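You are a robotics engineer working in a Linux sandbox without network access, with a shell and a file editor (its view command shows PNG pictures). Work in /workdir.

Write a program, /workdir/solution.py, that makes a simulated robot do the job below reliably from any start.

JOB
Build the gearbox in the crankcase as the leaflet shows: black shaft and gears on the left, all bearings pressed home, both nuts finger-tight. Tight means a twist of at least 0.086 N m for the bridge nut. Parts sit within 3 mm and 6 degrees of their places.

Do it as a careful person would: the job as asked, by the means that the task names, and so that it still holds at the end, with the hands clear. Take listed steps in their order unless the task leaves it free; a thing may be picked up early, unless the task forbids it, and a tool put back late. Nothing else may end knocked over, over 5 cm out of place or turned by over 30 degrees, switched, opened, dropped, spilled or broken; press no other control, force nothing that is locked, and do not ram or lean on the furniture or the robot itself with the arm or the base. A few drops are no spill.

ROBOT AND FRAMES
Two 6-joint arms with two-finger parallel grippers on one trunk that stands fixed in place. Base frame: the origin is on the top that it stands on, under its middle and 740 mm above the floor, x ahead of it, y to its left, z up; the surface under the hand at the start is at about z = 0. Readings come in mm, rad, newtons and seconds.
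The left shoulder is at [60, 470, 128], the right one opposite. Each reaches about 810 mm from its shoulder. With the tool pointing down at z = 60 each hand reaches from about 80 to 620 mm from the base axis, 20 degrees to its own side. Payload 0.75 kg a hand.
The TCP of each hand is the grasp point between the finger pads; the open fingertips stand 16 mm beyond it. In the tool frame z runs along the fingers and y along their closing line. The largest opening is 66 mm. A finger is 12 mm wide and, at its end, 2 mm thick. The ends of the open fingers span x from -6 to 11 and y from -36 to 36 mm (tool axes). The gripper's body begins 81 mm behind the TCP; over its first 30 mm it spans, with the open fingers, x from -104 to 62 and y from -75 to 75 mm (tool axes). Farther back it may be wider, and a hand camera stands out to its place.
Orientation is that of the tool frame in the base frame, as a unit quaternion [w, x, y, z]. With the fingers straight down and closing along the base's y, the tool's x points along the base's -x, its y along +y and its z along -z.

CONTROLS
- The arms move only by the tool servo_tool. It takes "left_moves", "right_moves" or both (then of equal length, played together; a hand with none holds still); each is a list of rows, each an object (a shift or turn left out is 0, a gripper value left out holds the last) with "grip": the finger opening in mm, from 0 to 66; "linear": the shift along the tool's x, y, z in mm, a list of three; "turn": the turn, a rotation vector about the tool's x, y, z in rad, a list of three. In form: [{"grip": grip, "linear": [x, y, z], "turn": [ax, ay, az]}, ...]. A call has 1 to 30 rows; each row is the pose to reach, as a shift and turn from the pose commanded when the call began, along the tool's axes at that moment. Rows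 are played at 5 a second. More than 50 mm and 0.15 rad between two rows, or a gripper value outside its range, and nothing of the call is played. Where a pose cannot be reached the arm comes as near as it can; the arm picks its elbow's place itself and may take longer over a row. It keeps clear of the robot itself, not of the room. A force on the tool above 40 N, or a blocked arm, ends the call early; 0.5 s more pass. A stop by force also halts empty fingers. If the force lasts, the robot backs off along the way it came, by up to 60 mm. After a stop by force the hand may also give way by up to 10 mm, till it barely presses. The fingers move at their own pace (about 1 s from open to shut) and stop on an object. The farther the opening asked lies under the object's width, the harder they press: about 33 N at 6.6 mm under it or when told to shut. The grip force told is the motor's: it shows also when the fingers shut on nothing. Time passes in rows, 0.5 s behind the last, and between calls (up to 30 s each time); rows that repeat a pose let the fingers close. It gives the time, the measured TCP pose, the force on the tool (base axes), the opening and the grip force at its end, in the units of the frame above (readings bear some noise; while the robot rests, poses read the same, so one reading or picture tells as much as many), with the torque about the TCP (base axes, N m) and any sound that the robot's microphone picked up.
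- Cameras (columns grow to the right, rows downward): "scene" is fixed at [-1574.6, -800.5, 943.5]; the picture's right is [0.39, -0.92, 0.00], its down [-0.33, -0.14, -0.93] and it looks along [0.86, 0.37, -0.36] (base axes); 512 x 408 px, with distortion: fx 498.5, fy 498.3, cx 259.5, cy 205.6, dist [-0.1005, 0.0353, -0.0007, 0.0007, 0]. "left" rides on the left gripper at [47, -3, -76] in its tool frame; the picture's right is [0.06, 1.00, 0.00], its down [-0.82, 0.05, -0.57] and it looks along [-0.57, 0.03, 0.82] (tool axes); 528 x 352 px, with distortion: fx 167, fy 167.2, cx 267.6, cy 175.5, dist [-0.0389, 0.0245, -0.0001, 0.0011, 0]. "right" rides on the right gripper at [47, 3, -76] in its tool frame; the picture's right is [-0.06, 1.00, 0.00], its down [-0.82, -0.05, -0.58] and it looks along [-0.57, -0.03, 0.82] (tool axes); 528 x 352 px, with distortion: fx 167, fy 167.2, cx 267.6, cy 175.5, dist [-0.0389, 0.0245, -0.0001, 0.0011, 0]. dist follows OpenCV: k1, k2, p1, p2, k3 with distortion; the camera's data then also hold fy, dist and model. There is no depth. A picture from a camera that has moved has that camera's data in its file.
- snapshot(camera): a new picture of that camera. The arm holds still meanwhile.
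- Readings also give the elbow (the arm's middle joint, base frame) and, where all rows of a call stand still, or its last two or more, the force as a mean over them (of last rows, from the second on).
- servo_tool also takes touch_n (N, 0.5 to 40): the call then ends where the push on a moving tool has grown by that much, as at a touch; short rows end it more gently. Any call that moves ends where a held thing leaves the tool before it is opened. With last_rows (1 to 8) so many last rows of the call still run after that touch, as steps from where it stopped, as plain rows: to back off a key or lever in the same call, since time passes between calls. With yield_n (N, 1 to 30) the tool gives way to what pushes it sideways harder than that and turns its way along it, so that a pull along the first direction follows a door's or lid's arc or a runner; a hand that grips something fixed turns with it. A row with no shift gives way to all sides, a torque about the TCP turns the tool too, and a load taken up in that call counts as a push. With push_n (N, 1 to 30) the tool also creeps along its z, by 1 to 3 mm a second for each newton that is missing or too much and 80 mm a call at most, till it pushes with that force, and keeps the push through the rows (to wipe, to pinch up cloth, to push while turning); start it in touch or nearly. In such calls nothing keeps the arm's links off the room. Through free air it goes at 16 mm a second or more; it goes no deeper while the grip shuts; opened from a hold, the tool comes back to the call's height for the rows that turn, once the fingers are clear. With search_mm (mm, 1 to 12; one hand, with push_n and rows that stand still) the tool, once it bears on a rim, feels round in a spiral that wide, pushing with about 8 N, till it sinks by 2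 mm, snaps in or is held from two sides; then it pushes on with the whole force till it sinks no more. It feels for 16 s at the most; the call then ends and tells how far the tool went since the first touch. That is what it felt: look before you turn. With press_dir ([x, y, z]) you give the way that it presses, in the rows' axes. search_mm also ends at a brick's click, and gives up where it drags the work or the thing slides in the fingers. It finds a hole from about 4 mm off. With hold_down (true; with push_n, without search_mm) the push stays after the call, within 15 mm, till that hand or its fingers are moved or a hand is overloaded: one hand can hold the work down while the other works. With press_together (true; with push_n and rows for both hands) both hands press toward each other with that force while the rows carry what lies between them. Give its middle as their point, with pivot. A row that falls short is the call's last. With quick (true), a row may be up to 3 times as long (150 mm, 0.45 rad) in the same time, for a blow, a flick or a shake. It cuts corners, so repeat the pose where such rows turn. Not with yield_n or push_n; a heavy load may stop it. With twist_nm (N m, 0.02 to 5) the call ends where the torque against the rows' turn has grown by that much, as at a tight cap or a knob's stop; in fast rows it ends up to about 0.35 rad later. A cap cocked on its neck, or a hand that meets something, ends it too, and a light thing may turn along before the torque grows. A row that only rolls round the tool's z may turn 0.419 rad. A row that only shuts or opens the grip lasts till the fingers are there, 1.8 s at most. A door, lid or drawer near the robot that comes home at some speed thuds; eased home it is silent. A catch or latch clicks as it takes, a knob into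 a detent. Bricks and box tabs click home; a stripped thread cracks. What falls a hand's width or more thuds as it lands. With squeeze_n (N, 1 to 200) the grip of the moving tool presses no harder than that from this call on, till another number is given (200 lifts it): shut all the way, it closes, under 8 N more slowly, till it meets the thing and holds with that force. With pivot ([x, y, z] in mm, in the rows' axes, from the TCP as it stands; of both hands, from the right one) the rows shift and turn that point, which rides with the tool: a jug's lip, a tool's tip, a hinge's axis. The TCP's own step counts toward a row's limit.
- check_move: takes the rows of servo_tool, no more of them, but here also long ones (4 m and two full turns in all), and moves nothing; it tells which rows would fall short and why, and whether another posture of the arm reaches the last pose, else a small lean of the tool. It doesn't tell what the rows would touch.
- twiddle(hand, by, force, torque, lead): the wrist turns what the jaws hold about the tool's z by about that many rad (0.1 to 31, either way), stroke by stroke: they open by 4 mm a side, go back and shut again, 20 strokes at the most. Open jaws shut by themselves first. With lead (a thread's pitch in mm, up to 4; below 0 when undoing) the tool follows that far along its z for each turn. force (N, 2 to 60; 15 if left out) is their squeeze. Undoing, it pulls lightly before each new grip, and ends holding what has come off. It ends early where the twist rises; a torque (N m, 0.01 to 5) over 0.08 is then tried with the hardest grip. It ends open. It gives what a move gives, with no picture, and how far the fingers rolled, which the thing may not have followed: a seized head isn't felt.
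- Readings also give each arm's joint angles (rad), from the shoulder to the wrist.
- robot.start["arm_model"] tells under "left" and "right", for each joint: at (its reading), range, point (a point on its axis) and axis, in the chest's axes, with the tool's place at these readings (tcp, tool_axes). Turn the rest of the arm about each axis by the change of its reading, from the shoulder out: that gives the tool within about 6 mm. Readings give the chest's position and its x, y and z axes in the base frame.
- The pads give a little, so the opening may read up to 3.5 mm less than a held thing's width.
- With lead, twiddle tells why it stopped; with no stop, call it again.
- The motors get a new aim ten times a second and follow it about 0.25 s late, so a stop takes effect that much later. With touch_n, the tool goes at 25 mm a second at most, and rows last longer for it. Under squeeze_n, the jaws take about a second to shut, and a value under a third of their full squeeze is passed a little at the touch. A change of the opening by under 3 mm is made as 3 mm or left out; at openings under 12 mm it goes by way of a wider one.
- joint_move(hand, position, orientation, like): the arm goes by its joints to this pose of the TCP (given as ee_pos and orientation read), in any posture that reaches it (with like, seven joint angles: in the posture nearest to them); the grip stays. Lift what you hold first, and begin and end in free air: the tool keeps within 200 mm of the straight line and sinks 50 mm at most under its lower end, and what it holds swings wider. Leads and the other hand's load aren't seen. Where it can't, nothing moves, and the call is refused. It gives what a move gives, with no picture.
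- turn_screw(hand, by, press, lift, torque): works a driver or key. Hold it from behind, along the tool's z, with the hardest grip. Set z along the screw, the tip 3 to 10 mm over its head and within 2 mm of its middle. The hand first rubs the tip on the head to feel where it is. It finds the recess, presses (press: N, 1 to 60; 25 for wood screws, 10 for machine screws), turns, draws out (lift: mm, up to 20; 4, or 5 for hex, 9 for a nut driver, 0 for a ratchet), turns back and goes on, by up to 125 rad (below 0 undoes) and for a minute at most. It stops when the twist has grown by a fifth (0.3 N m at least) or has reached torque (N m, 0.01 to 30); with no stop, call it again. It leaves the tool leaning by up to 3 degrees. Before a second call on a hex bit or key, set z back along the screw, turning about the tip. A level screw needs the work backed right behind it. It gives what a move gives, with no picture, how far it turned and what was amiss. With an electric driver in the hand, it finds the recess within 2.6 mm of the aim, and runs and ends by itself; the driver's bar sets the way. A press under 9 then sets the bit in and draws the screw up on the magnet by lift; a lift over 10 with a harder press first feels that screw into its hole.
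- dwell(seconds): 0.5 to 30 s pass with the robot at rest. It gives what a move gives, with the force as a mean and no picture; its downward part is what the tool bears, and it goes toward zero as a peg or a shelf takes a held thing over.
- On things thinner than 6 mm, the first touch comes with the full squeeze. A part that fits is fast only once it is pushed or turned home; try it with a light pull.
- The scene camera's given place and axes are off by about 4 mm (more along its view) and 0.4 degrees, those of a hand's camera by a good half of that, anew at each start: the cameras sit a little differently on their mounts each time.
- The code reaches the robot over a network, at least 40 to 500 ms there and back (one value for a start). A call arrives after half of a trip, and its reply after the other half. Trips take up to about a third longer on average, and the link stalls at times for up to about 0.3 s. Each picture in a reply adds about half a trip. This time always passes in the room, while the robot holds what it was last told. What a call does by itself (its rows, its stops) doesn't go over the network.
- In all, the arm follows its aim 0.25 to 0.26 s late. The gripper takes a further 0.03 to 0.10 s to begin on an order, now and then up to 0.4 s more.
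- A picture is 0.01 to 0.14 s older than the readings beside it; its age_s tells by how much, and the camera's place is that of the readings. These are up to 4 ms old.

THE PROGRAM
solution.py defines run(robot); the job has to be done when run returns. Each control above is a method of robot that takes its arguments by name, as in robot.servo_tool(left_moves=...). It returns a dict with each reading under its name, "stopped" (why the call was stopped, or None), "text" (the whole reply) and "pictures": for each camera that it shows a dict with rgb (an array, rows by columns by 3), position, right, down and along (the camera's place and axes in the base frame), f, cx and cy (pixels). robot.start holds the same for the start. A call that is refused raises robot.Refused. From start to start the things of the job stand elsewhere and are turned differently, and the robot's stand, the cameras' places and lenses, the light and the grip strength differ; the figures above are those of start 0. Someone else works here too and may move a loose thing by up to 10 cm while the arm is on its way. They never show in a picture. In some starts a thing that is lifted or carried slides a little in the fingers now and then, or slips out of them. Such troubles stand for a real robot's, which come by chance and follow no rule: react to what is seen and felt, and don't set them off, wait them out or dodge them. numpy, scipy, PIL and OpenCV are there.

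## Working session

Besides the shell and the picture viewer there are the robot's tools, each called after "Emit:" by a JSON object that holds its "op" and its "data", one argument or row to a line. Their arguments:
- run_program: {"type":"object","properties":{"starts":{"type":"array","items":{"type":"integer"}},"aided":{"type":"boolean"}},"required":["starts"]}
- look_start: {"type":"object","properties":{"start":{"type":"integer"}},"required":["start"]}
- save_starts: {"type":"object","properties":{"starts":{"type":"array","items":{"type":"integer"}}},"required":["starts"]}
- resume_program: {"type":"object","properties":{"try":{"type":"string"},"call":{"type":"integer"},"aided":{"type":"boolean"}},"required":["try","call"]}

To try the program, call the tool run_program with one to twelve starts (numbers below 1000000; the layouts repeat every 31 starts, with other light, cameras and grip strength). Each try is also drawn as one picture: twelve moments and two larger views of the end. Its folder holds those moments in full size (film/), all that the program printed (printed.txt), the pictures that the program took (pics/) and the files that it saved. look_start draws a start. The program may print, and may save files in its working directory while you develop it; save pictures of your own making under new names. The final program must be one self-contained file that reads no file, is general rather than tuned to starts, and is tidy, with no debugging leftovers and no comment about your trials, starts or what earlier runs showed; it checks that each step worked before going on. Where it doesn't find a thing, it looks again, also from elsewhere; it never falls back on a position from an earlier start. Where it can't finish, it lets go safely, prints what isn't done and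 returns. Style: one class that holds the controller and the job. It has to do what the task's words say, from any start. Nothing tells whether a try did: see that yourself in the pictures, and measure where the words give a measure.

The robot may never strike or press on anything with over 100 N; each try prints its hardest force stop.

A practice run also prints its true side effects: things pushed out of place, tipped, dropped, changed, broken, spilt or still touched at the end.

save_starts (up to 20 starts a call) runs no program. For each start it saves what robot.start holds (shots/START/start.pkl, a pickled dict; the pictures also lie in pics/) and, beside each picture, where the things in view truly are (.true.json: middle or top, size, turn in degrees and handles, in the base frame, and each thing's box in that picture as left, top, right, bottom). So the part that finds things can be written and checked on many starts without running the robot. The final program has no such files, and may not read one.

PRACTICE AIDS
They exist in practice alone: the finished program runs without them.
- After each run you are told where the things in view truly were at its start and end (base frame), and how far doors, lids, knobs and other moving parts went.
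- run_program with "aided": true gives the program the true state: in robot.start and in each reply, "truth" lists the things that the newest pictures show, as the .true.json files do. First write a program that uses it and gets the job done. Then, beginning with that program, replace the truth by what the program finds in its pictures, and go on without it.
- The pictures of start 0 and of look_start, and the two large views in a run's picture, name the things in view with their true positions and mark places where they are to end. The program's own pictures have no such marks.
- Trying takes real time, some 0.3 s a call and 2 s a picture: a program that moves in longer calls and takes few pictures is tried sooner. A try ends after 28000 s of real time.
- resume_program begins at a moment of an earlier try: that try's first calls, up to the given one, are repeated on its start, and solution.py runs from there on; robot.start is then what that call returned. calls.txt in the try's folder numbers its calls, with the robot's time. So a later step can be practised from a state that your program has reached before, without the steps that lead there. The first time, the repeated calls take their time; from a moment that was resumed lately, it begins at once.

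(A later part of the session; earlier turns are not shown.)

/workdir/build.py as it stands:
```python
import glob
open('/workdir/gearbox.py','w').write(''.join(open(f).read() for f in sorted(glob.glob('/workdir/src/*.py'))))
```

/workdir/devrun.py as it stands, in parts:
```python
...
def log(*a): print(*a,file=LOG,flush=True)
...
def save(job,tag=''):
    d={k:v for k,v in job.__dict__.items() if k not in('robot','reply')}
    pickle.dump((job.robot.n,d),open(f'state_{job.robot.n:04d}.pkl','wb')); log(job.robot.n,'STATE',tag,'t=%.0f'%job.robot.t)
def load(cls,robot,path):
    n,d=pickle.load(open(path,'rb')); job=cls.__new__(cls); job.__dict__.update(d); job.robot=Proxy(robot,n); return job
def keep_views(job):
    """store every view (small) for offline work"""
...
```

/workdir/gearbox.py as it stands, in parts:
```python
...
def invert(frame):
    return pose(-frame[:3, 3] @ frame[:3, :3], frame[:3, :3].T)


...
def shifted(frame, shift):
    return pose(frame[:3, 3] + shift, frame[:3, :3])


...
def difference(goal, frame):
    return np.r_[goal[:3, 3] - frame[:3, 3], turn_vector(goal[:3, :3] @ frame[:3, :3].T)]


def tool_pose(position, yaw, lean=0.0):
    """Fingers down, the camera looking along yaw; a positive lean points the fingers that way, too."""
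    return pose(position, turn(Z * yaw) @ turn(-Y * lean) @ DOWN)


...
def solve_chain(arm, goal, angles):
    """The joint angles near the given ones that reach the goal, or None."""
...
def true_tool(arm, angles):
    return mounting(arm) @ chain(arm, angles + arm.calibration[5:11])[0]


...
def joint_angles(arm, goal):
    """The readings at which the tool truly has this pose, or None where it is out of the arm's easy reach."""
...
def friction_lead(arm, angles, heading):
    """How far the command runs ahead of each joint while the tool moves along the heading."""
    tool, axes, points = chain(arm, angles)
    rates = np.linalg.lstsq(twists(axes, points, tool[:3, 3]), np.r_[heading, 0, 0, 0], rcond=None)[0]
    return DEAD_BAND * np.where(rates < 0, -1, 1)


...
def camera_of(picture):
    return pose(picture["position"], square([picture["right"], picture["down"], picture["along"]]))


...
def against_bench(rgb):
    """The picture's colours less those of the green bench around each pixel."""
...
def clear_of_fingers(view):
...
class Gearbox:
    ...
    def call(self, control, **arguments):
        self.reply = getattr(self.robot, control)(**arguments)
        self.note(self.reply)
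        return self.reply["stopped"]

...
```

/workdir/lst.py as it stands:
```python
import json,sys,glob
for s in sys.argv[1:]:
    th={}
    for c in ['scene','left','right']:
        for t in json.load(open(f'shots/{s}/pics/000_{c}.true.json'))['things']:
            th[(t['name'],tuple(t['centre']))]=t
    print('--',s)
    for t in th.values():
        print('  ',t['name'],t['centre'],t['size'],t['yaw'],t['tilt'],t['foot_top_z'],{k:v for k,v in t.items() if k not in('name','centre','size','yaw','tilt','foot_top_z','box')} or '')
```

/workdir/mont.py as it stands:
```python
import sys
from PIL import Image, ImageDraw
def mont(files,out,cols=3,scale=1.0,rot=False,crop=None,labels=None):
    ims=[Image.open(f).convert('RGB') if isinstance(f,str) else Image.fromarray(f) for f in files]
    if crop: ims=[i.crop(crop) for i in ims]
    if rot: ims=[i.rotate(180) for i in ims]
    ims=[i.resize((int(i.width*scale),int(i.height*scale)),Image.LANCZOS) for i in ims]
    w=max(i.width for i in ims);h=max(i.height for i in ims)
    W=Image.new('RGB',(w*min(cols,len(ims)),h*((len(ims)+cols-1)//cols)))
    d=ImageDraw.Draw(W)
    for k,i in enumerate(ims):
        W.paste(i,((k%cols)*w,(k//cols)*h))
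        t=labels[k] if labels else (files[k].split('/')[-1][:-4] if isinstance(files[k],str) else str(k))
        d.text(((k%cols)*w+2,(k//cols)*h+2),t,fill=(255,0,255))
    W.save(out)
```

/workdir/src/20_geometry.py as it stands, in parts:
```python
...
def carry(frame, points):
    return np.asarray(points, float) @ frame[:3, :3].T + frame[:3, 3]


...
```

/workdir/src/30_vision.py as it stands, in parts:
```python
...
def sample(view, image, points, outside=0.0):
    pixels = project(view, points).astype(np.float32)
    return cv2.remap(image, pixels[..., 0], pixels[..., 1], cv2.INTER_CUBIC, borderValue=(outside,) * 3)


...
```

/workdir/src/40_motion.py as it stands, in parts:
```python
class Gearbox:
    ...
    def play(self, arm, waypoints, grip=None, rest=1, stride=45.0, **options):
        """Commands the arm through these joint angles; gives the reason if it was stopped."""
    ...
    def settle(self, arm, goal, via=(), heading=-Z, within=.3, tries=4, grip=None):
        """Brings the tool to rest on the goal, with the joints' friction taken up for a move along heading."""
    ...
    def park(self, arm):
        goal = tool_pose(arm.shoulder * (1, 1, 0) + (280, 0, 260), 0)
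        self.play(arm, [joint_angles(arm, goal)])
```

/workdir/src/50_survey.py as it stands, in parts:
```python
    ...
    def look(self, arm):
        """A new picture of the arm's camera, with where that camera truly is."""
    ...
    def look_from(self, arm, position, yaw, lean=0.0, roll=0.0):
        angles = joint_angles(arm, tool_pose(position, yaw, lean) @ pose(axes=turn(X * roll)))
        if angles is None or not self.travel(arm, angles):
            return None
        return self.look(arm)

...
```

```bash
cd /workdir; cat runs/008_start10/log.txt runs/008_start14/log.txt; head -c 1500 runs/008_start10/texts.txt; for i in $(seq 0 19); do python3 lst.py $i | grep bridge | grep -v nut; done
```

```text
left 36 24 [0.   0.   0.71] [ 0.   -0.49  0.    0.44  0.03  1.39  2.53 -1.1 ] [ 1.45 -1.12 -4.71] [-0.33  0.1   0.06]
right 68 43 [-0.49 -2.92  0.05] [-0.09 -0.11  0.52 -0.07  0.19  1.88 -3.55 -3.29] [-0.36  3.39 -2.59] [-0.08 -0.09 -0.1 ]
[275.7   53.82   0.  ] 0.019713005507222544
red silver gear [402.57 -71.5   12.  ] 6
large bearing [341.73 217.48  10.  ] 7
red black gear [198.5  313.77  12.  ] 6
yellow black gear [125.62 308.45  12.  ] 4
large bearing [252.48 223.95  10.  ] 4
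blue black gear [131.64 207.66  12.  ] 1
small bearing [285.   374.94   8.  ] 5
small bearing [376.7  419.75   8.  ] 5
spacer [413.3  372.95   8.  ] 5
blue silver gear [ 153.01 -253.37   12.  ] 6
white gear [ 223.02 -164.06   12.  ] 5
yellow silver gear [  89.82 -166.84   12.  ] 2
68 STATE  t=169
left 50 17 [0.   0.   0.82] [ 0.15 -0.21 -0.   -0.02  0.05  1.94  0.64 -1.53] [2.32 1.37 2.22] [-0.02  0.1   0.06]
right 84 42 [-0.54  0.21  0.18] [-0.01 -0.19  1.06  0.14  0.13 -2.06 -1.73  1.56] [ 0.52 -0.39 -4.45] [-0.17 -0.07 -0.04]
[ 277.89 -149.63    0.  ] 0.007000034818352174
small bearing [313.17 141.32   8.  ] 7
large bearing [282.99  83.02  10.  ] 10
red black gear [244.56  15.83  12.  ] 6
large bearing [334.23 -18.64  10.  ] 3
spacer [446.26 -27.91   8.  ] 2
small bearing [435.68 196.84   8.  ] 4
blue black gear [163.74  -1.95  12.  ] 2
yellow black gear [155.82 198.12  12.  ] 4
yellow silver gear [  90.73 -183.48   12.  ] 3
red silver gear [ 300.36 -294.12   12.  ] 6
blue silver gear [ 192.84 -354.71   12.  ] 6
white gear [  93.76 -312.51   12.  ] 2
84 STATE  t=208
### 1 servo_tool {'left_moves': 3} 
 t: 1.3
left_ee_pos: [340.6, 470.2, 258.4]
left_orientation: [-0.003, 0.0, 1.0, -0.001]
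left_wrist_force: [4.2, -0.7, 3.2]
left_torque: [-0.05, 0.11, 0.01]
left_gripper_width: 66.0
left_grasp_force: 0.0
left_joint angles: [-0.002, -0.251, 0.0, 1.738, 0.002, 1.662, -0.002]
left_elbow: [42.9, 470.0, 433.0]
right_ee_pos: [334.2, -251.8, 266.3]
right_orientation: [-0.004, -0.001, 1.0, -0.005]
right_wrist_force: [2.4, 1.7, 2.7]
right_torque: [-0.04, 0.11, 0.04]
right_gripper_width: 66.0
right_grasp_force: 0.0
right_joint angles: [0.674, -0.014, 0.0, 1.459, -0.002, 1.709, 0.672]
right_elbow: [102.9, -435.0, 429.0]
left joints allow a turn about the tool's z of: [2.967, -2.967]
chest position: [-0.0, -0.1, 128.0]
chest axes: [[1.0, 0.0, 0.0], [0.0, 1.0, 0.0], [0.0, 0.0, 1.0]]
head pan, tilt: [0.068, 1.084]
### 2 servo_tool {'right_moves': 7} 
 t: 3.5
left_ee_pos: [340.4, 470.3, 258.3]
left_orientation: [-0.003, -0.001, 1.0, 0.0]
left_wrist_force: [4.9, -0.7, 3.0]
left_torque: [-0.04, 0.11, 0.01]
left_gripper_width: 66.0
left_grasp_force: 0.0
left_joint angles: [-0.002, -0.251, 0.0, 1.74, 0.0, 1.662, -0.002]
left_elbow: [42.9, 470.0, 433.0]
right_ee_pos: [339.7, -469.0, 258.5]
right_orientation: [-0.004, -0.001, 1.0, 0.004]
right_wrist_force: [4.6, 0.3, 3.9]
right_torque: [-0.07, 0.12, 0.0]
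right_gripper_width: 66.0
right_grasp_force: 0.1
right_joint angles: [-0.002, -0.253, 0.0, 1.74, 0.009, 1.663, -0.003]
right_elbow: [43.2, -470.1, 433.1]
right    bearing bridge [453.0, -185.0, 5.0] [186.0, 41.0, 10.0] -56.0 0 [0.0, 10.0] 
   bearing bridge [530.0, -347.0, 5.0] [186.0, 41.0, 10.0] -155.0 0 [0.0, 10.0] 
   bearing bridge [441.0, -205.0, 5.0] [186.0, 41.0, 10.0] 39.0 0 [0.0, 10.0] 
   bearing bridge [425.0, -109.0, 5.0] [186.0, 41.0, 10.0] -93.0 0 [0.0, 10.0] 
   bearing bridge [503.0, -238.0, 5.0] [186.0, 41.0, 10.0] 119.0 0 [0.0, 10.0] 
   bearing bridge [441.0, -299.0, 5.0] [186.0, 41.0, 10.0] 91.0 0 [0.0, 10.0] 
   bearing bridge [386.0, -446.0, 5.0] [186.0, 41.0, 10.0] -88.0 0 [0.0, 10.0] 
   bearing bridge [220.0, -355.0, 5.0] [186.0, 41.0, 10.0] -176.0 0 [0.0, 10.0] 
   bearing bridge [506.0, -231.0, 5.0] [186.0, 41.0, 10.0] 104.0 0 [0.0, 10.0] 
   bearing bridge [415.0, -422.0, 5.0] [186.0, 41.0, 10.0] -174.0 0 [0.0, 10.0] 
   bearing bridge [541.0, -202.0, 5.0] [186.0, 41.0, 10.0] 165.0 0 [0.0, 10.0] 
   bearing bridge [508.0, -420.0, 5.0] [186.0, 41.0, 10.0] -83.0 0 [0.0, 10.0] 
   bearing bridge [507.0, -243.0, 5.0] [186.0, 41.0, 10.0] -1.0 0 [0.0, 10.0] 
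   bearing bridge [557.0, -152.0, 5.0] [186.0, 41.0, 10.0] -22.0 0 [0.0, 10.0] 
   bearing bridge [157.0, -640.0, 5.0] [186.0, 41.0, 10.0] 161.0 0 [0.0, 10.0] 
   bearing bridge [313.0, -420.0, 5.0] [186.0, 41.0, 10.0] -130.0 0 [0.0, 10.0] 
   bearing bridge [544.0, -338.0, 5.0] [186.0, 41.0, 10.0] 148.0 0 [0.0, 10.0] 
   bearing bridge [410.0, -303.0, 5.0] [186.0, 41.0, 10.0] -98.0 0 [0.0, 10.0] 
   bearing bridge [484.0, -282.0, 5.0] [186.0, 41.0, 10.0] 26.0 0 [0.0, 10.0] 
   bearing bridge [475.0, -517.0, 5.0] [186.0, 41.0, 10.0] 147.0 0 [0.0, 10.0] 
```

```bash
cd /workdir
cat > solution.py <<'EOF'
import sys; sys.path.insert(0,'/workdir')
from devrun import *
from gearbox import *
def run(robot):
    job=load(Gearbox,robot,'/workdir/runs/008_start10/state_0068.pkl'); keep_views(job)
    L,R=job.arms
    for w in (66,45,25,0,66):
        job.play(L,[],grip=w,rest=7); job.look(L); log('own',job.robot.n,L.width)
    job.look_from(L,(300,190,235),-np.pi/2,.85)
    for yaw,w in ((np.pi/2,66),(0,66),(-np.pi/2+.3,66),(np.pi,66),(np.pi/2,25)):
        job.play(R,[joint_angles(R,tool_pose((300,-50,200),yaw))],grip=w,rest=6); job.look(L); log('other',job.robot.n,R.width)
    job.play(R,[],grip=66); job.park(R)
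    g=np.random.default_rng(0)
    for p,yaw in (((276,70,175),-1.3),((276,29,170),-1.9),((340,212,60),-.5),((200,320,50),-2),((400,400,50),.3)):
        job.play(L,[joint_angles(L,tool_pose((p[0],p[1],180),yaw))])
        for k in range(4):
            goal=tool_pose(p+(g.uniform(-1.5,1.5,3) if k>1 else 0),yaw)
            job.settle(L,goal,tries=1); e=difference(goal,true_tool(L,L.angles)); log(p,k,e[:3],np.degrees(e[3:]),(joint_angles(L,goal)-L.angles)*1000)
        q=joint_angles(L,shifted(goal,-25*Z)); job.play(L,[q+friction_lead(L,q,-Z)],stride=6,rest=2); e=difference(shifted(goal,-25*Z),true_tool(L,L.angles)); log('  descent',e[:3],np.degrees(e[3:]),L.force)
        job.play(L,[joint_angles(L,tool_pose((p[0],p[1],180),yaw))])
    save(job)
EOF
```

```text
(no output)
```

Emit:
{"op": "resume_program", "data": {
  "try": "008_start10",
  "call": 68
}}

```text
start 10: the program crashed; ended at 228 s after 26 calls; force stops 0; side effects: none; picture: runs/009_start10/film.png
truly, at the start (base frame, mm): main shaft middle [354.0, 311.0, 42.0], turned 119.0 degrees; output shaft middle [412.0, 221.0, 56.0], turned -92.0 degrees; white ringed silver gear middle [219.0, -167.0, 6.0], turned -88.0 degrees; red ringed black gear middle [204.0, 312.0, 6.0], turned 91.0 degrees; red ringed silver gear middle [401.0, -78.0, 6.0], turned -102.0 degrees; yellow ringed black gear middle [131.0, 308.0, 6.0], turned 60.0 degrees; yellow ringed silver gear middle [86.0, -167.0, 6.0], turned -108.0 degrees; blue ringed black gear middle [135.0, 206.0, 6.0], turned -47.0 degrees; blue ringed silver gear middle [147.0, -255.0, 6.0], turned -17.0 degrees; brass spacer middle [420.0, 367.0, 4.0], turned 89.0 degrees; brass spacer middle [208.0, 503.0, 4.0], turned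 165.0 degrees; bearing bridge middle [541.0, -202.0, 5.0], turned 165.0 degrees; front sprocket middle [368.0, -415.0, 6.0], turned -142.0 degrees; large bearing middle [345.0, 212.0, 5.0], turned -71.0 degrees; large bearing middle [256.0, 221.0, 5.0], turned 83.0 degrees; small bearing middle [292.0, 371.0, 4.0], turned -73.0 degrees
truly, at the end (base frame, mm): main shaft middle [354.0, 311.0, 42.0], turned 119.0 degrees; output shaft middle [412.0, 221.0, 56.0], turned -92.0 degrees; white ringed silver gear middle [219.0, -167.0, 6.0], turned -88.0 degrees; red ringed black gear middle [204.0, 312.0, 6.0], turned 91.0 degrees; red ringed silver gear middle [401.0, -78.0, 6.0], turned -102.0 degrees; yellow ringed black gear middle [131.0, 308.0, 6.0], turned 60.0 degrees; yellow ringed silver gear middle [86.0, -167.0, 6.0], turned -108.0 degrees; blue ringed black gear middle [135.0, 206.0, 6.0], turned -47.0 degrees; blue ringed silver gear middle [147.0, -255.0, 6.0], turned -17.0 degrees; brass spacer middle [420.0, 367.0, 4.0], turned 89.0 degrees; brass spacer middle [208.0, 503.0, 4.0], turned 165.0 degrees; bearing bridge middle [541.0, -202.0, 5.0], turned 165.0 degrees; front sprocket middle [368.0, -415.0, 6.0], turned -142.0 degrees; large bearing middle [345.0, 212.0, 5.0], turned -71.0 degrees; large bearing middle [256.0, 221.0, 5.0], turned 83.0 degrees; small bearing middle [292.0, 371.0, 4.0], turned -73.0 degrees
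Traceback (most recent call last):
  File "solution.py", line 17, in run
    goal=tool_pose(p+(g.uniform(-1.5,1.5,3) if k>1 else 0),yaw)
                   ~^^~~~~~~~~~~~~~~~~~~~~~~~~~~~~~~~~~~~~
TypeError: can only concatenate tuple (not "int") to tuple
```

```bash
cd /workdir; cat runs/009_start10/log.txt; cat > vw.py <<'EOF'
import pickle,glob,numpy as np,cv2
from gearbox import *
from mont import mont
np.set_printoptions(linewidth=200,suppress=True,precision=2)
def getv(f):
    d=pickle.load(open(f,'rb')); v=Record(**d); v.img=v.rgb; v.rgb=v.rgb.astype(np.float32); v.colours=against_bench(v.rgb); v.clear=clear_of_fingers(v); return v
def views(run,lo=0,hi=9999): return [getv(f) for f in sorted(glob.glob(f'/workdir/runs/{run}/views/*.pkl')) if lo<=int(f[-8:-4])<=hi]
def show(vs,cols=3,scale=1,crop=None,out='/workdir/v/a.png'): mont([v.img for v in vs],out,cols=cols,scale=scale,rot=True,crop=crop,labels=[str(v.n) for v in vs])
if __name__=='__main__':
    import sys
    a=sys.argv; vs=views(a[1],int(a[2]),int(a[3])); mode=a[4] if len(a)>4 else ''
    if mode=='z': show(vs,cols=4,scale=1.9,crop=(165,60,365,250))
    elif mode=='s': show(vs,cols=4,scale=.72)
    else: show(vs)
    print([v.n for v in vs])
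EOF
python3 vw.py 009_start10 70 200
```

```text
own 70 66.0
own 72 45.1
own 74 25.0
own 76 0.0
own 78 65.6
other 82 66.0
other 84 66.0
other 86 66.0
other 89 66.0
other 91 24.7
[70, 72, 74, 76, 78, 80, 82, 84, 86, 89, 91]
```

View /workdir/v/a.png

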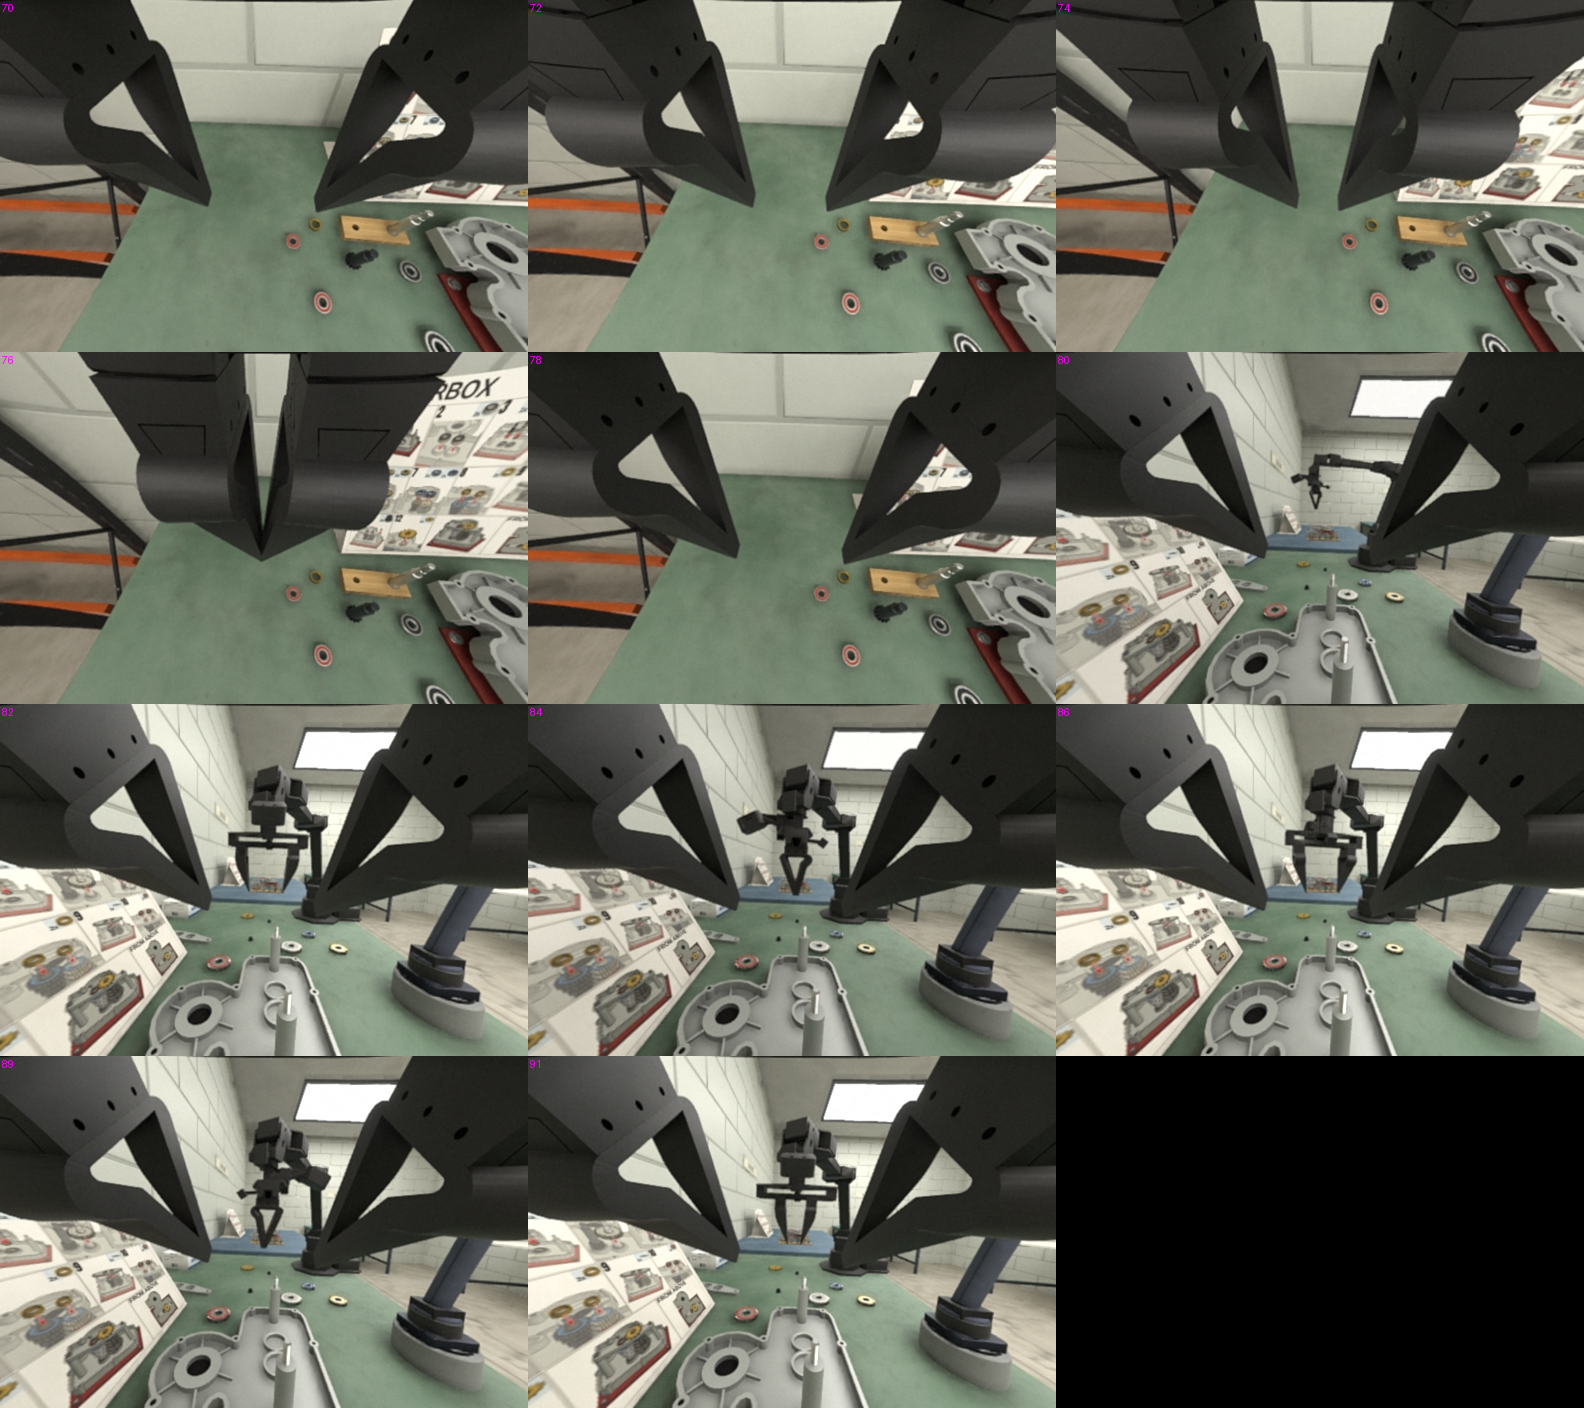

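```bash
cd /workdir; cat > t1.py <<'EOF'
from vw import *
n,d=pickle.load(open('runs/008_start10/state_0068.pkl','rb')); R=d['arms'][1]
ims=[]
for v in views('009_start10',82,91):
    if v.n not in (82,84,89,91): continue
    T=true_tool(R,v.others[1]); ax=1 if v.n in (82,86,91) else 0
    u=np.arange(-125,125,1/1.6); z=np.arange(-260,40,1/1.6); U,Zz=np.meshgrid(u,z); P=np.zeros(U.shape+(3,)); P[...,ax]=U; P[...,2]=Zz
    im=sample(v,v.rgb,carry(T,P)).clip(0,255); im=(255*(im/255)**.6).astype(np.uint8).copy()
    for k in range(-120,121,20):
        x=int((k+125)*1.6); cv2.line(im,(x,0),(x,479),(255,0,0) if k==0 else (0,200,255),1) if k%40==0 else 0; cv2.putText(im,str(k),(x-10,475),0,.33,(0,0,0)) if k%40==0 else 0
    for k in range(-240,41,40):
        y=int((k+260)*1.6); cv2.line(im,(0,y),(399,y),(255,0,0) if k==0 else (0,200,255),1); cv2.putText(im,str(k),(0,y),0,.33,(0,0,0))
    ims.append(im)
mont(ims,'v/a.png',cols=4,labels=['y','x','x','y'])
EOF
python3 t1.py
```

```text
(no output)
```

View /workdir/v/a.png

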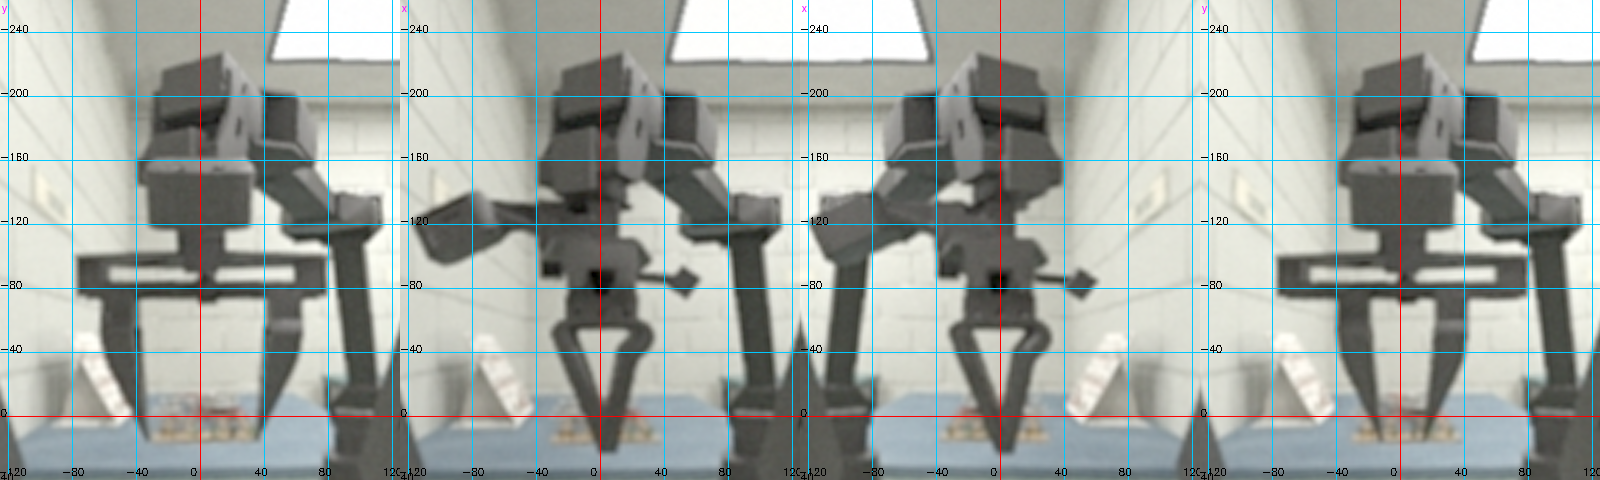

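```bash
cd /workdir
cat > solution.py <<'EOF'
import sys; sys.path.insert(0,'/workdir')
from devrun import *
from gearbox import *
def run(robot):
    job=load(Gearbox,robot,'/workdir/runs/008_start10/state_0068.pkl'); keep_views(job)
    L,R=job.arms
    g=np.random.default_rng(0)
    def err(goal):
        e=difference(goal,true_tool(L,L.angles)); return e[:3],np.degrees(e[3:])
    for p,yaw in (((276,70,175),-1.3),((276,29,170),-1.9),((270,300,60),-.5),((200,400,50),-2),((330,470,50),.3)):
        p=np.array(p,float)
        job.play(L,[joint_angles(L,tool_pose((p[0],p[1],180),yaw))])
        for k in range(4):
            goal=tool_pose(p+(g.uniform(-1.5,1.5,3) if k>1 else 0),yaw)
            job.settle(L,goal,tries=1); log(p,k,*err(goal),(joint_angles(L,goal)-L.angles)*1000)
        job.call('dwell',seconds=2); log('  dwell',*err(goal))
        q=joint_angles(L,shifted(goal,-25*Z)); job.play(L,[q+friction_lead(L,q,-Z)],stride=6,rest=2); log('  descent',*err(shifted(goal,-25*Z)),L.force)
        if p[2]<100:
            low=shifted(goal,-(p[2]+5)*Z); q=joint_angles(L,low)
            s=job.play(L,[q+friction_lead(L,q,-Z)],stride=3,touch_n=5); log('  touch',s,true_tool(L,L.angles)[:3,3],*err(low),L.force)
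            job.play(L,[],rest=4); log('  hold',true_tool(L,L.angles)[:3,3],L.force)
            for k in range(4):
                q=joint_angles(L,shifted(true_tool(L,L.command),4*Z)); job.play(L,[q],rest=2); log('  up4',true_tool(L,L.angles)[:3,3],L.force)
        job.play(L,[joint_angles(L,tool_pose((p[0],p[1],180),yaw))])
    save(job)
EOF
```

```text
(no output)
```

Emit:
{"op": "resume_program", "data": {
  "try": "008_start10",
  "call": 68
}}

```text
start 10: the program ran to its end; ended at 283 s after 58 calls; force stops 0; side effects: none; picture: runs/010_start10/film.png
truly, at the start (base frame, mm): main shaft middle [354.0, 311.0, 42.0], turned 119.0 degrees; output shaft middle [412.0, 221.0, 56.0], turned -92.0 degrees; white ringed silver gear middle [219.0, -167.0, 6.0], turned -88.0 degrees; red ringed black gear middle [204.0, 312.0, 6.0], turned 91.0 degrees; red ringed silver gear middle [401.0, -78.0, 6.0], turned -102.0 degrees; yellow ringed black gear middle [131.0, 308.0, 6.0], turned 60.0 degrees; yellow ringed silver gear middle [86.0, -167.0, 6.0], turned -108.0 degrees; blue ringed black gear middle [135.0, 206.0, 6.0], turned -47.0 degrees; blue ringed silver gear middle [147.0, -255.0, 6.0], turned -17.0 degrees; brass spacer middle [420.0, 367.0, 4.0], turned 89.0 degrees; brass spacer middle [208.0, 503.0, 4.0], turned 165.0 degrees; bearing bridge middle [541.0, -202.0, 5.0], turned 165.0 degrees; front sprocket middle [368.0, -415.0, 6.0], turned -142.0 degrees; large bearing middle [345.0, 212.0, 5.0], turned -71.0 degrees; large bearing middle [256.0, 221.0, 5.0], turned 83.0 degrees; small bearing middle [292.0, 371.0, 4.0], turned -73.0 degrees
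truly, at the end (base frame, mm): main shaft middle [354.0, 311.0, 42.0], turned 119.0 degrees; output shaft middle [412.0, 221.0, 56.0], turned -92.0 degrees; white ringed silver gear middle [219.0, -167.0, 6.0], turned -88.0 degrees; red ringed black gear middle [204.0, 312.0, 6.0], turned 91.0 degrees; red ringed silver gear middle [401.0, -78.0, 6.0], turned -102.0 degrees; yellow ringed black gear middle [131.0, 308.0, 6.0], turned 60.0 degrees; yellow ringed silver gear middle [86.0, -167.0, 6.0], turned -108.0 degrees; blue ringed black gear middle [135.0, 206.0, 6.0], turned -47.0 degrees; blue ringed silver gear middle [147.0, -255.0, 6.0], turned -17.0 degrees; brass spacer middle [420.0, 367.0, 4.0], turned 89.0 degrees; brass spacer middle [208.0, 503.0, 4.0], turned 165.0 degrees; bearing bridge middle [541.0, -202.0, 5.0], turned 165.0 degrees; front sprocket middle [368.0, -415.0, 6.0], turned -142.0 degrees; large bearing middle [345.0, 212.0, 5.0], turned -71.0 degrees; large bearing middle [256.0, 221.0, 5.0], turned 83.0 degrees; small bearing middle [292.0, 371.0, 4.0], turned -73.0 degrees
```

```bash
cd /workdir; cat runs/010_start10/log.txt
```

```text
[276.  70. 175.] 0 [-1.75 -2.55  8.02] [-1.65  0.29 -0.37] [ -2.03 -13.6   -6.23  18.1   -3.16  -9.46]
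[276.  70. 175.] 1 [0.22 1.07 1.36] [ 0.07 -0.11  0.08] [-0.6  -3.29  0.48 -2.2   2.93  0.92]
[276.  70. 175.] 2 [ 0.85 -0.11 -0.54] [-0.   -0.2   0.08] [-0.16  0.71  0.7  -3.09 -3.09  1.43]
[276.  70. 175.] 3 [-1.54 -0.76 -0.58] [ 0.11  0.14 -0.01] [ 3.21  2.02 -1.18  1.3   2.06  2.94]
  dwell [-1.54 -0.86 -0.1 ] [ 0.05  0.05 -0.01]
  descent [-1.72 -0.69  0.92] [ 0.1   0.16 -0.45] [ 0.4 -1.5  2.2]
[276.  29. 170.] 0 [0.95 0.25 0.64] [-0.17 -0.06 -0.03] [-2.12 -1.81  0.87  0.4  -2.14 -2.66]
[276.  29. 170.] 1 [-0.84  0.34  0.05] [-0.07  0.01 -0.03] [ 0.96 -3.8   6.08  0.63 -3.34  0.45]
[276.  29. 170.] 2 [ 0.91 -0.56  0.58] [-0.14  0.1  -0.04] [-2.26  2.59 -6.17  2.69  2.12 -2.9 ]
[276.  29. 170.] 3 [-0.5   0.49 -0.6 ] [ 0.28  0.11 -0.04] [ 0.64  1.66 -0.74 -0.39  4.35 -0.07]
  dwell [-0.59  0.19 -0.9 ] [ 0.28  0.11 -0.04]
  descent [-1.12 -0.73  0.06] [0.03 0.07 0.  ] [-0.3 -0.6  3.3]
[270. 300.  60.] 0 [2.34 0.59 1.14] [ 0.42 -0.41  0.36] [  0.32   1.34  -6.21 -12.54   3.9   13.9 ]
[270. 300.  60.] 1 [-0.76  0.06  0.47] [-0.12 -0.04 -0.38] [ 0.78 -4.12  2.66  1.37 -0.42 -6.56]
[270. 300.  60.] 2 [ 0.39 -0.02  0.86] [ 0.12 -0.1   0.21] [ 1.17 -0.96 -2.47 -3.42  3.36  6.9 ]
[270. 300.  60.] 3 [-1.3   0.32 -1.17] [0.18 0.12 0.1 ] [ 3.01  1.06  3.59 -1.42 -1.06  5.64]
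  dwell [-0.89  0.03 -0.69] [0.16 0.01 0.1 ]
  descent [0.33 0.02 0.18] [-0.06 -0.02  0.22] [ 0.4 -0.8  2.1]
92 STOPPED servo_tool stopped in row 9 (left hand): the force on the tool changed by as much as was asked; the commanded pose now lies on the row's line, as far along as the tool got
  touch stopped in row 9 (left hand): the force on the tool changed by as much as was asked; the commanded pose now lies on the row's line, as far along as the tool got [269.04 300.09  17.02] [ -0.01   1.   -21.9 ] [0.02 0.11 0.51] [2.  0.5 3.6]
  hold [267.49 301.23  17.21] [-0.1 -0.7  0.7]
  up4 [265.83 302.67  17.31] [ 0.4  0.4 -3.6]
  up4 [264.48 303.51  20.43] [ 0.9  0.3 -3.5]
  up4 [264.74 303.26  23.73] [ 0.4  0.1 -4.5]
  up4 [265.09 303.18  28.43] [ 0.2  0.4 -3.7]
[200. 400.  50.] 0 [ -2.73   3.83 -11.8 ] [ 1.11  1.63 -0.57] [ -8.39  44.88  18.62  -4.35 -29.23 -16.25]
[200. 400.  50.] 1 [-5.83  3.03 -7.05] [ 1.02  1.41 -0.19] [ 5.79 17.86 16.63 -5.56 -4.47  5.48]
[200. 400.  50.] 2 [-6.86  3.56 -8.41] [ 1.24  1.7  -0.35] [ 6.99 22.25 19.23 -6.62 -5.27  4.47]
[200. 400.  50.] 3 [-5.73  3.67 -9.39] [ 1.4   1.5  -0.16] [  8.51  27.05  20.08 -11.75 -12.81  11.87]
  dwell [-5.43  3.47 -8.99] [ 1.4   1.5  -0.16]
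  descent [ -5.33   3.38 -33.89] [ 1.4   1.5  -0.16] [-0.1 -0.8  2.6]
  touch None [204.12 396.88  57.97] [ -5.24   3.64 -62.53] [ 1.26  1.28 -0.17] [-1.  -0.6  1.3]
  hold [204.01 396.97  57.87] [-1.4 -0.1  1.3]
  up4 [202.04 399.08  58.39] [ 0.6  0.6 -3.5]
  up4 [201.8  399.32  62.4 ] [ 1.1  0.2 -3.1]
  up4 [201.78 399.06  66.5 ] [ 0.7  0.7 -3.9]
  up4 [201.84 399.19  70.4 ] [ 1.1  0.7 -3.8]
[330. 470.  50.] 0 [ -4.96   2.69 -66.01] [1.67 1.3  0.07] [  11.65  122.51  126.62  -31.84 -226.67   25.58]
[330. 470.  50.] 1 [ 1.37 -0.34  0.12] [-0.02  0.21 -0.24] [ 0.86  6.15 -7.48  0.6   5.02 -3.68]
[330. 470.  50.] 2 [ 1.12 -0.48  0.84] [-0.05 -0.25  0.22] [ 1.14 -1.24 -2.14  0.99 -1.07  4.43]
[330. 470.  50.] 3 [-0.91  1.06  0.23] [ 0.13  0.   -0.34] [-2.18 -3.25  2.75 -2.93  0.61 -6.38]
  dwell [-0.51  1.06  0.73] [ 0.13  0.   -0.35]
  descent [-1.52  1.13 -1.  ] [ 0.08 -0.1   0.24] [ 0.7 -1.1  2.2]
120 STOPPED servo_tool stopped in row 6 (left hand): the force on the tool changed by as much as was asked; the commanded pose now lies on the row's line, as far along as the tool got
  touch stopped in row 6 (left hand): the force on the tool changed by as much as was asked; the commanded pose now lies on the row's line, as far along as the tool got [332.67 469.68  16.74] [ -1.22   0.88 -21.29] [0.01 0.01 0.09] [-0.1 -0.3  3.2]
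  hold [332.67 469.67  16.84] [ 3.  -0.4  0.3]
  up4 [329.04 469.94  17.69] [ 0.4 -0.1 -3.3]
  up4 [327.74 470.14  20.33] [-2.1  0.9 -3.1]
  up4 [327.53 470.21  23.44] [ 0.3 -0.1 -3.6]
  up4 [328.03 470.05  28.34] [ 0.  -0.2 -4.2]
126 STATE  t=283
```

```bash
cd /workdir; awk '/^### (100|103|104) /{f=1} /^### (101|105) /{f=0} f' runs/010_start10/texts.txt | grep -v '^right\|chest\|head'
```

```text
### 100 servo_tool {'left_moves': 7} 
 t: 235.4
left_ee_pos: [210.1, 388.8, 61.8]
left_orientation: [0.032, 0.843, 0.537, 0.024]
left_wrist_force: [0.1, 0.8, 2.3]
left_torque: [0.01, 0.09, 0.0]
left_gripper_width: 66.0
left_grasp_force: 0.0
left_joint angles: [0.51, -0.534, 0.0, 2.651, -0.016, 0.946, -1.489]
left_elbow: [-29.1, 520.1, 417.0]
left hand out of reach, approached as far as the arm can: row 5 (row 5: the arm would meet the robot's body; short by 12.0 mm and 0.035 rad)
left joints allow a turn about the tool's z of: [0.0, 0.0]
### 103 servo_tool {'left_moves': 5} 
 t: 239.9
left_ee_pos: [212.0, 389.6, 59.8]
left_orientation: [0.033, 0.845, 0.534, 0.022]
left_wrist_force: [0.0, -0.9, 2.6]
left_torque: [0.04, 0.17, 0.03]
left_gripper_width: 66.0
left_grasp_force: 0.0
left_joint angles: [0.496, -0.524, 0.0, 2.653, -0.009, 0.934, -1.515]
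left_elbow: [-26.9, 517.0, 418.0]
left hand out of reach, approached as far as the arm can: row 3 (row 3: the arm would meet the robot's body; short by 4.0 mm and 0.017 rad)
left joints allow a turn about the tool's z of: [0.0, 0.0]
### 104 dwell {'seconds': 2} 
 t: 242.7
left_ee_pos: [211.7, 389.8, 59.4]
left_orientation: [0.033, 0.845, 0.534, 0.022]
left_wrist_force: [0.5, -0.5, 1.4]
left_mean force: [0.12, -0.84, 2.24]
left_torque: [0.06, 0.17, 0.0]
left_gripper_width: 66.0
left_grasp_force: 0.1
left_joint angles: [0.496, -0.524, 0.0, 2.653, -0.009, 0.934, -1.515]
left_elbow: [-26.9, 517.0, 418.0]
```

```bash
cd /workdir; cat > solution.py <<'EOF'
import sys; sys.path.insert(0,'/workdir')
from devrun import *
from gearbox import *
np.set_printoptions(precision=1)
def run(robot):
    job=load(Gearbox,robot,'/workdir/runs/008_start10/state_0068.pkl')
    L,R=job.arms
    q0=joint_angles(L,tool_pose((276,90,180),-1.3)); job.play(L,[q0],rest=4)
    def rd():
        p=job.robot.snapshot(camera='left')['pictures']['left']; return solve_chain(L,camera_of(p)@invert(L.mount),L.angles)
    sc=np.array([1,1.5,1.5,1,1,1])/1000
    for c in [0,20,23,26,29,32,35,32,29,26,23,20,17,14,11,8,5,2,-1,2,5,8,11,14,17,20,23,26]:
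        job.play(L,[q0+c*sc],rest=1); a=L.angles.copy(); b=rd(); log(c,'slack',(q0+c*sc-a)*1000,(q0+c*sc-b)*1000,'pos',(b-q0)*1000)
    for c in [-30,26,-30,26]:
        job.play(L,[q0+c*sc],rest=0); log(c,'step',job.robot.t,(q0+c*sc-L.angles)*1000)
        for k in range(3): log('    ',(q0+c*sc-rd())*1000)
        job.call('dwell',seconds=3); log('    dwell',job.robot.t,(q0+c*sc-rd())*1000)
EOF
```

```text
(no output)
```

Emit:
{"op": "resume_program", "data": {
  "try": "008_start10",
  "call": 68
}}

```text
start 10: the program ran to its end; ended at 248 s after 81 calls; force stops 0; side effects: none; picture: runs/011_start10/film.png
truly, at the start (base frame, mm): main shaft middle [354.0, 311.0, 42.0], turned 119.0 degrees; output shaft middle [412.0, 221.0, 56.0], turned -92.0 degrees; white ringed silver gear middle [219.0, -167.0, 6.0], turned -88.0 degrees; red ringed black gear middle [204.0, 312.0, 6.0], turned 91.0 degrees; red ringed silver gear middle [401.0, -78.0, 6.0], turned -102.0 degrees; yellow ringed black gear middle [131.0, 308.0, 6.0], turned 60.0 degrees; yellow ringed silver gear middle [86.0, -167.0, 6.0], turned -108.0 degrees; blue ringed black gear middle [135.0, 206.0, 6.0], turned -47.0 degrees; blue ringed silver gear middle [147.0, -255.0, 6.0], turned -17.0 degrees; brass spacer middle [420.0, 367.0, 4.0], turned 89.0 degrees; brass spacer middle [208.0, 503.0, 4.0], turned 165.0 degrees; bearing bridge middle [541.0, -202.0, 5.0], turned 165.0 degrees; front sprocket middle [368.0, -415.0, 6.0], turned -142.0 degrees; large bearing middle [345.0, 212.0, 5.0], turned -71.0 degrees; large bearing middle [256.0, 221.0, 5.0], turned 83.0 degrees; small bearing middle [292.0, 371.0, 4.0], turned -73.0 degrees
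truly, at the end (base frame, mm): main shaft middle [354.0, 311.0, 42.0], turned 119.0 degrees; output shaft middle [412.0, 221.0, 56.0], turned -92.0 degrees; white ringed silver gear middle [219.0, -167.0, 6.0], turned -88.0 degrees; red ringed black gear middle [204.0, 312.0, 6.0], turned 91.0 degrees; red ringed silver gear middle [401.0, -78.0, 6.0], turned -102.0 degrees; yellow ringed black gear middle [131.0, 308.0, 6.0], turned 60.0 degrees; yellow ringed silver gear middle [86.0, -167.0, 6.0], turned -108.0 degrees; blue ringed black gear middle [135.0, 206.0, 6.0], turned -47.0 degrees; blue ringed silver gear middle [147.0, -255.0, 6.0], turned -17.0 degrees; brass spacer middle [420.0, 367.0, 4.0], turned 89.0 degrees; brass spacer middle [208.0, 503.0, 4.0], turned 165.0 degrees; bearing bridge middle [541.0, -202.0, 5.0], turned 165.0 degrees; front sprocket middle [368.0, -415.0, 6.0], turned -142.0 degrees; large bearing middle [345.0, 212.0, 5.0], turned -71.0 degrees; large bearing middle [256.0, 221.0, 5.0], turned 83.0 degrees; small bearing middle [292.0, 371.0, 4.0], turned -73.0 degrees
```

```bash
cd /workdir; cat runs/011_start10/log.txt
```

```text
0 slack [ -3.2  -5.9   9.2  13.7 -19.2  -7.4] [ -1.5  -8.   11.8  11.6 -19.2  -6. ] pos [  1.5   8.  -11.8 -11.6  19.2   6. ]
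20 slack [-5.6 -0.5 11.9 21.6 -6.3 -7.7] [-4.2 -2.  14.1 19.6 -7.3 -5.6] pos [24.2 32.  15.9  0.4 27.3 25.6]
23 slack [-2.4 -4.5 10.7 15.8 -7.1 -5.3] [-0.7 -6.8 13.3 13.4 -6.7 -1.9] pos [23.7 41.3 21.2  9.6 29.7 24.9]
26 slack [-1.5 -1.1  6.1 18.  -4.6 -4.3] [-0.1 -2.   6.3 15.6 -3.4 -1.6] pos [26.1 41.  32.7 10.4 29.4 27.6]
29 slack [ 2.6 -0.6  7.6 13.  -1.9  0.6] [ 2.2 -2.6  8.7 13.3 -2.2  0.3] pos [26.8 46.1 34.8 15.7 31.2 28.7]
32 slack [ 0.4 -4.3  5.  14.9 -3.3 -3. ] [ 1.4 -6.4  7.  13.9 -4.  -2. ] pos [30.6 54.4 41.  18.1 36.  34. ]
35 slack [ 0.9 -1.3  5.7 16.7 -1.3 -4. ] [ 1.2 -2.8  7.8 16.8 -1.6 -3.5] pos [33.8 55.3 44.7 18.2 36.6 38.5]
32 slack [-1.8 -5.9 -0.3 13.7 -2.6 -6.7] [-1.5 -9.3  3.  14.3 -3.3 -6. ] pos [33.5 57.3 45.  17.7 35.3 38. ]
29 slack [ -4.4 -10.2  -3.   11.7  -5.9  -9.4] [ -3.1 -12.3  -0.9  11.3  -6.   -7.1] pos [32.1 55.8 44.4 17.7 35.  36.1]
26 slack [ -3.1 -15.8  -3.7  12.6  -4.3  -8.2] [ -2.3 -16.5  -2.8  12.   -4.5  -6.9] pos [28.3 55.5 41.8 14.  30.5 32.9]
23 slack [ -5.6 -18.9  -6.1  12.4  -5.4  -8.2] [ -4.2 -21.5  -2.3  11.2  -6.8  -7. ] pos [27.2 56.  36.8 11.8 29.8 30. ]
20 slack [ -3.3 -22.5  -8.   10.6  -5.7  -6.1] [ -2.2 -25.1  -4.9   9.3  -6.5  -4.7] pos [22.2 55.1 34.9 10.7 26.5 24.7]
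17 slack [ -5.  -25.7  -7.6  12.   -5.8  -8.2] [ -3.  -26.5  -3.9  12.3  -5.2  -4.5] pos [20.  52.  29.4  4.7 22.2 21.5]
14 slack [ -6.6 -29.5  -2.9  15.3 -10.6  -7.7] [ -4.3 -28.4  -2.2  14.1  -8.6  -4.7] pos [18.3 49.4 23.2 -0.1 22.6 18.7]
11 slack [ -6.1 -22.8  -8.9  13.8  -1.7  -7.5] [ -5.5 -25.   -6.6  12.6  -2.4  -4.7] pos [16.5 41.5 23.1 -1.6 13.4 15.7]
8 slack [ -7.7 -26.9  -7.6  14.4  -8.1  -7.8] [ -6.2 -27.1  -7.2  13.9  -6.3  -5.8] pos [14.2 39.1 19.2 -5.9 14.3 13.8]
5 slack [ -8.2 -24.9  -7.9  13.7  -2.9  -8.5] [ -6.3 -27.4  -4.2  12.   -3.9  -6.1] pos [11.3 34.9 11.7 -7.   8.9 11.1]
2 slack [ -5.7 -28.3  -5.8  14.1  -6.2  -6.3] [ -5.4 -30.3  -2.5  12.8  -6.3  -5. ] pos [  7.4  33.3   5.5 -10.8   8.3   7. ]
-1 slack [ -5.1 -26.3  -8.6  14.3  -5.5  -5.9] [ -3.7 -27.4  -6.8  12.2  -4.3  -3.5] pos [  2.7  25.9   5.3 -13.2   3.3   2.5]
2 slack [ -1.4 -19.7  -4.8  15.5  -3.   -1.9] [ -0.3 -22.   -1.3  13.9  -5.3  -0.2] pos [  2.3  25.    4.3 -11.9   7.3   2.2]
5 slack [  1.1 -15.4   1.3  16.7  -0.7  -0.8] [  2.  -17.4   3.7  16.1  -1.1   1.3] pos [  3.   24.9   3.8 -11.1   6.1   3.7]
8 slack [ -0.5 -12.5   6.9  15.5  -6.4  -1.9] [  0.3 -13.1   6.1  14.9  -3.4  -0.8] pos [ 7.7 25.1  5.9 -6.9 11.4  8.8]
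11 slack [-0.3 -7.4  4.6 16.8 -0.8 -2.8] [-0.  -8.   5.4 16.5 -0.7 -1.6] pos [11.  24.5 11.1 -5.5 11.7 12.6]
14 slack [ 1.7 -6.2  3.9 14.8 -4.8 -1.9] [ 2.9 -8.4  4.9 13.5 -3.  -0.2] pos [11.1 29.4 16.1  0.5 17.  14.2]
17 slack [ 0.2 -4.4  3.4 16.9 -0.3 -3.5] [ 0.9 -7.   6.4 15.7 -1.4 -2.3] pos [16.1 32.5 19.1  1.3 18.4 19.3]
20 slack [ 1.7 -4.2  8.5 15.6 -2.7 -1.5] [ 3.5 -6.   9.9 13.4 -2.2  0.1] pos [16.5 36.  20.1  6.6 22.2 19.9]
23 slack [ 0.4 -3.4  3.7 16.8  0.6 -2.6] [ 1.9 -5.6  6.3 16.5  0.3 -1.5] pos [21.1 40.1 28.2  6.5 22.7 24.5]
26 slack [ 1.9 -3.1  6.3 15.3  0.8 -3.4] [ 3.2 -5.2  7.3 13.8  1.1  0.1] pos [22.8 44.2 31.7 12.2 24.9 25.9]
-30 step 221.1 [-10.7 -30.8  -1.6  15.6 -12.3 -16.1]
     [ -9.5 -30.8   0.4  15.4 -10.8 -13.3]
     [ -9.3 -30.7   1.   15.4 -10.9 -13.2]
     [ -9.3 -30.4   1.   15.4 -10.7 -13.2]
    dwell 226.2 [ -9.7 -29.4   4.   16.4 -10.1 -14.1]
26 step 227.8 [-3.3 -0.3  2.1 16.9  5.7 -6.1]
     [-2.  -3.3  4.7 16.1  1.6 -4.2]
     [-2.  -3.5  4.9 16.1  1.2 -4.2]
     [-2.  -3.7  4.8 16.   1.1 -4.2]
    dwell 233.2 [-2.4 -4.   1.7 15.8  1.4 -4.7]
-30 step 235.0 [ -4.8 -33.2   4.   13.5 -12.4  -5.5]
     [ -3.8 -30.7   6.4  15.8  -3.3  -3.6]
     [ -3.8 -30.5   6.2  15.9  -3.   -3.6]
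     [ -3.9 -30.4   6.5  16.   -3.1  -3.6]
    dwell 240.1 [ -3.6 -28.8   5.9  16.4  -2.8  -3.8]
26 step 241.8 [-4.7  2.  -3.8 21.4  9.3 -5.2]
     [-2.7 -1.1 -2.3 19.3  9.1 -2.5]
     [-2.9 -1.1 -2.6 19.3  9.2 -2.7]
     [-2.9 -1.3 -2.7 19.2  9.2 -2.7]
    dwell 247.0 [-3.  -2.6 -3.2 19.   8.4 -2.7]
```

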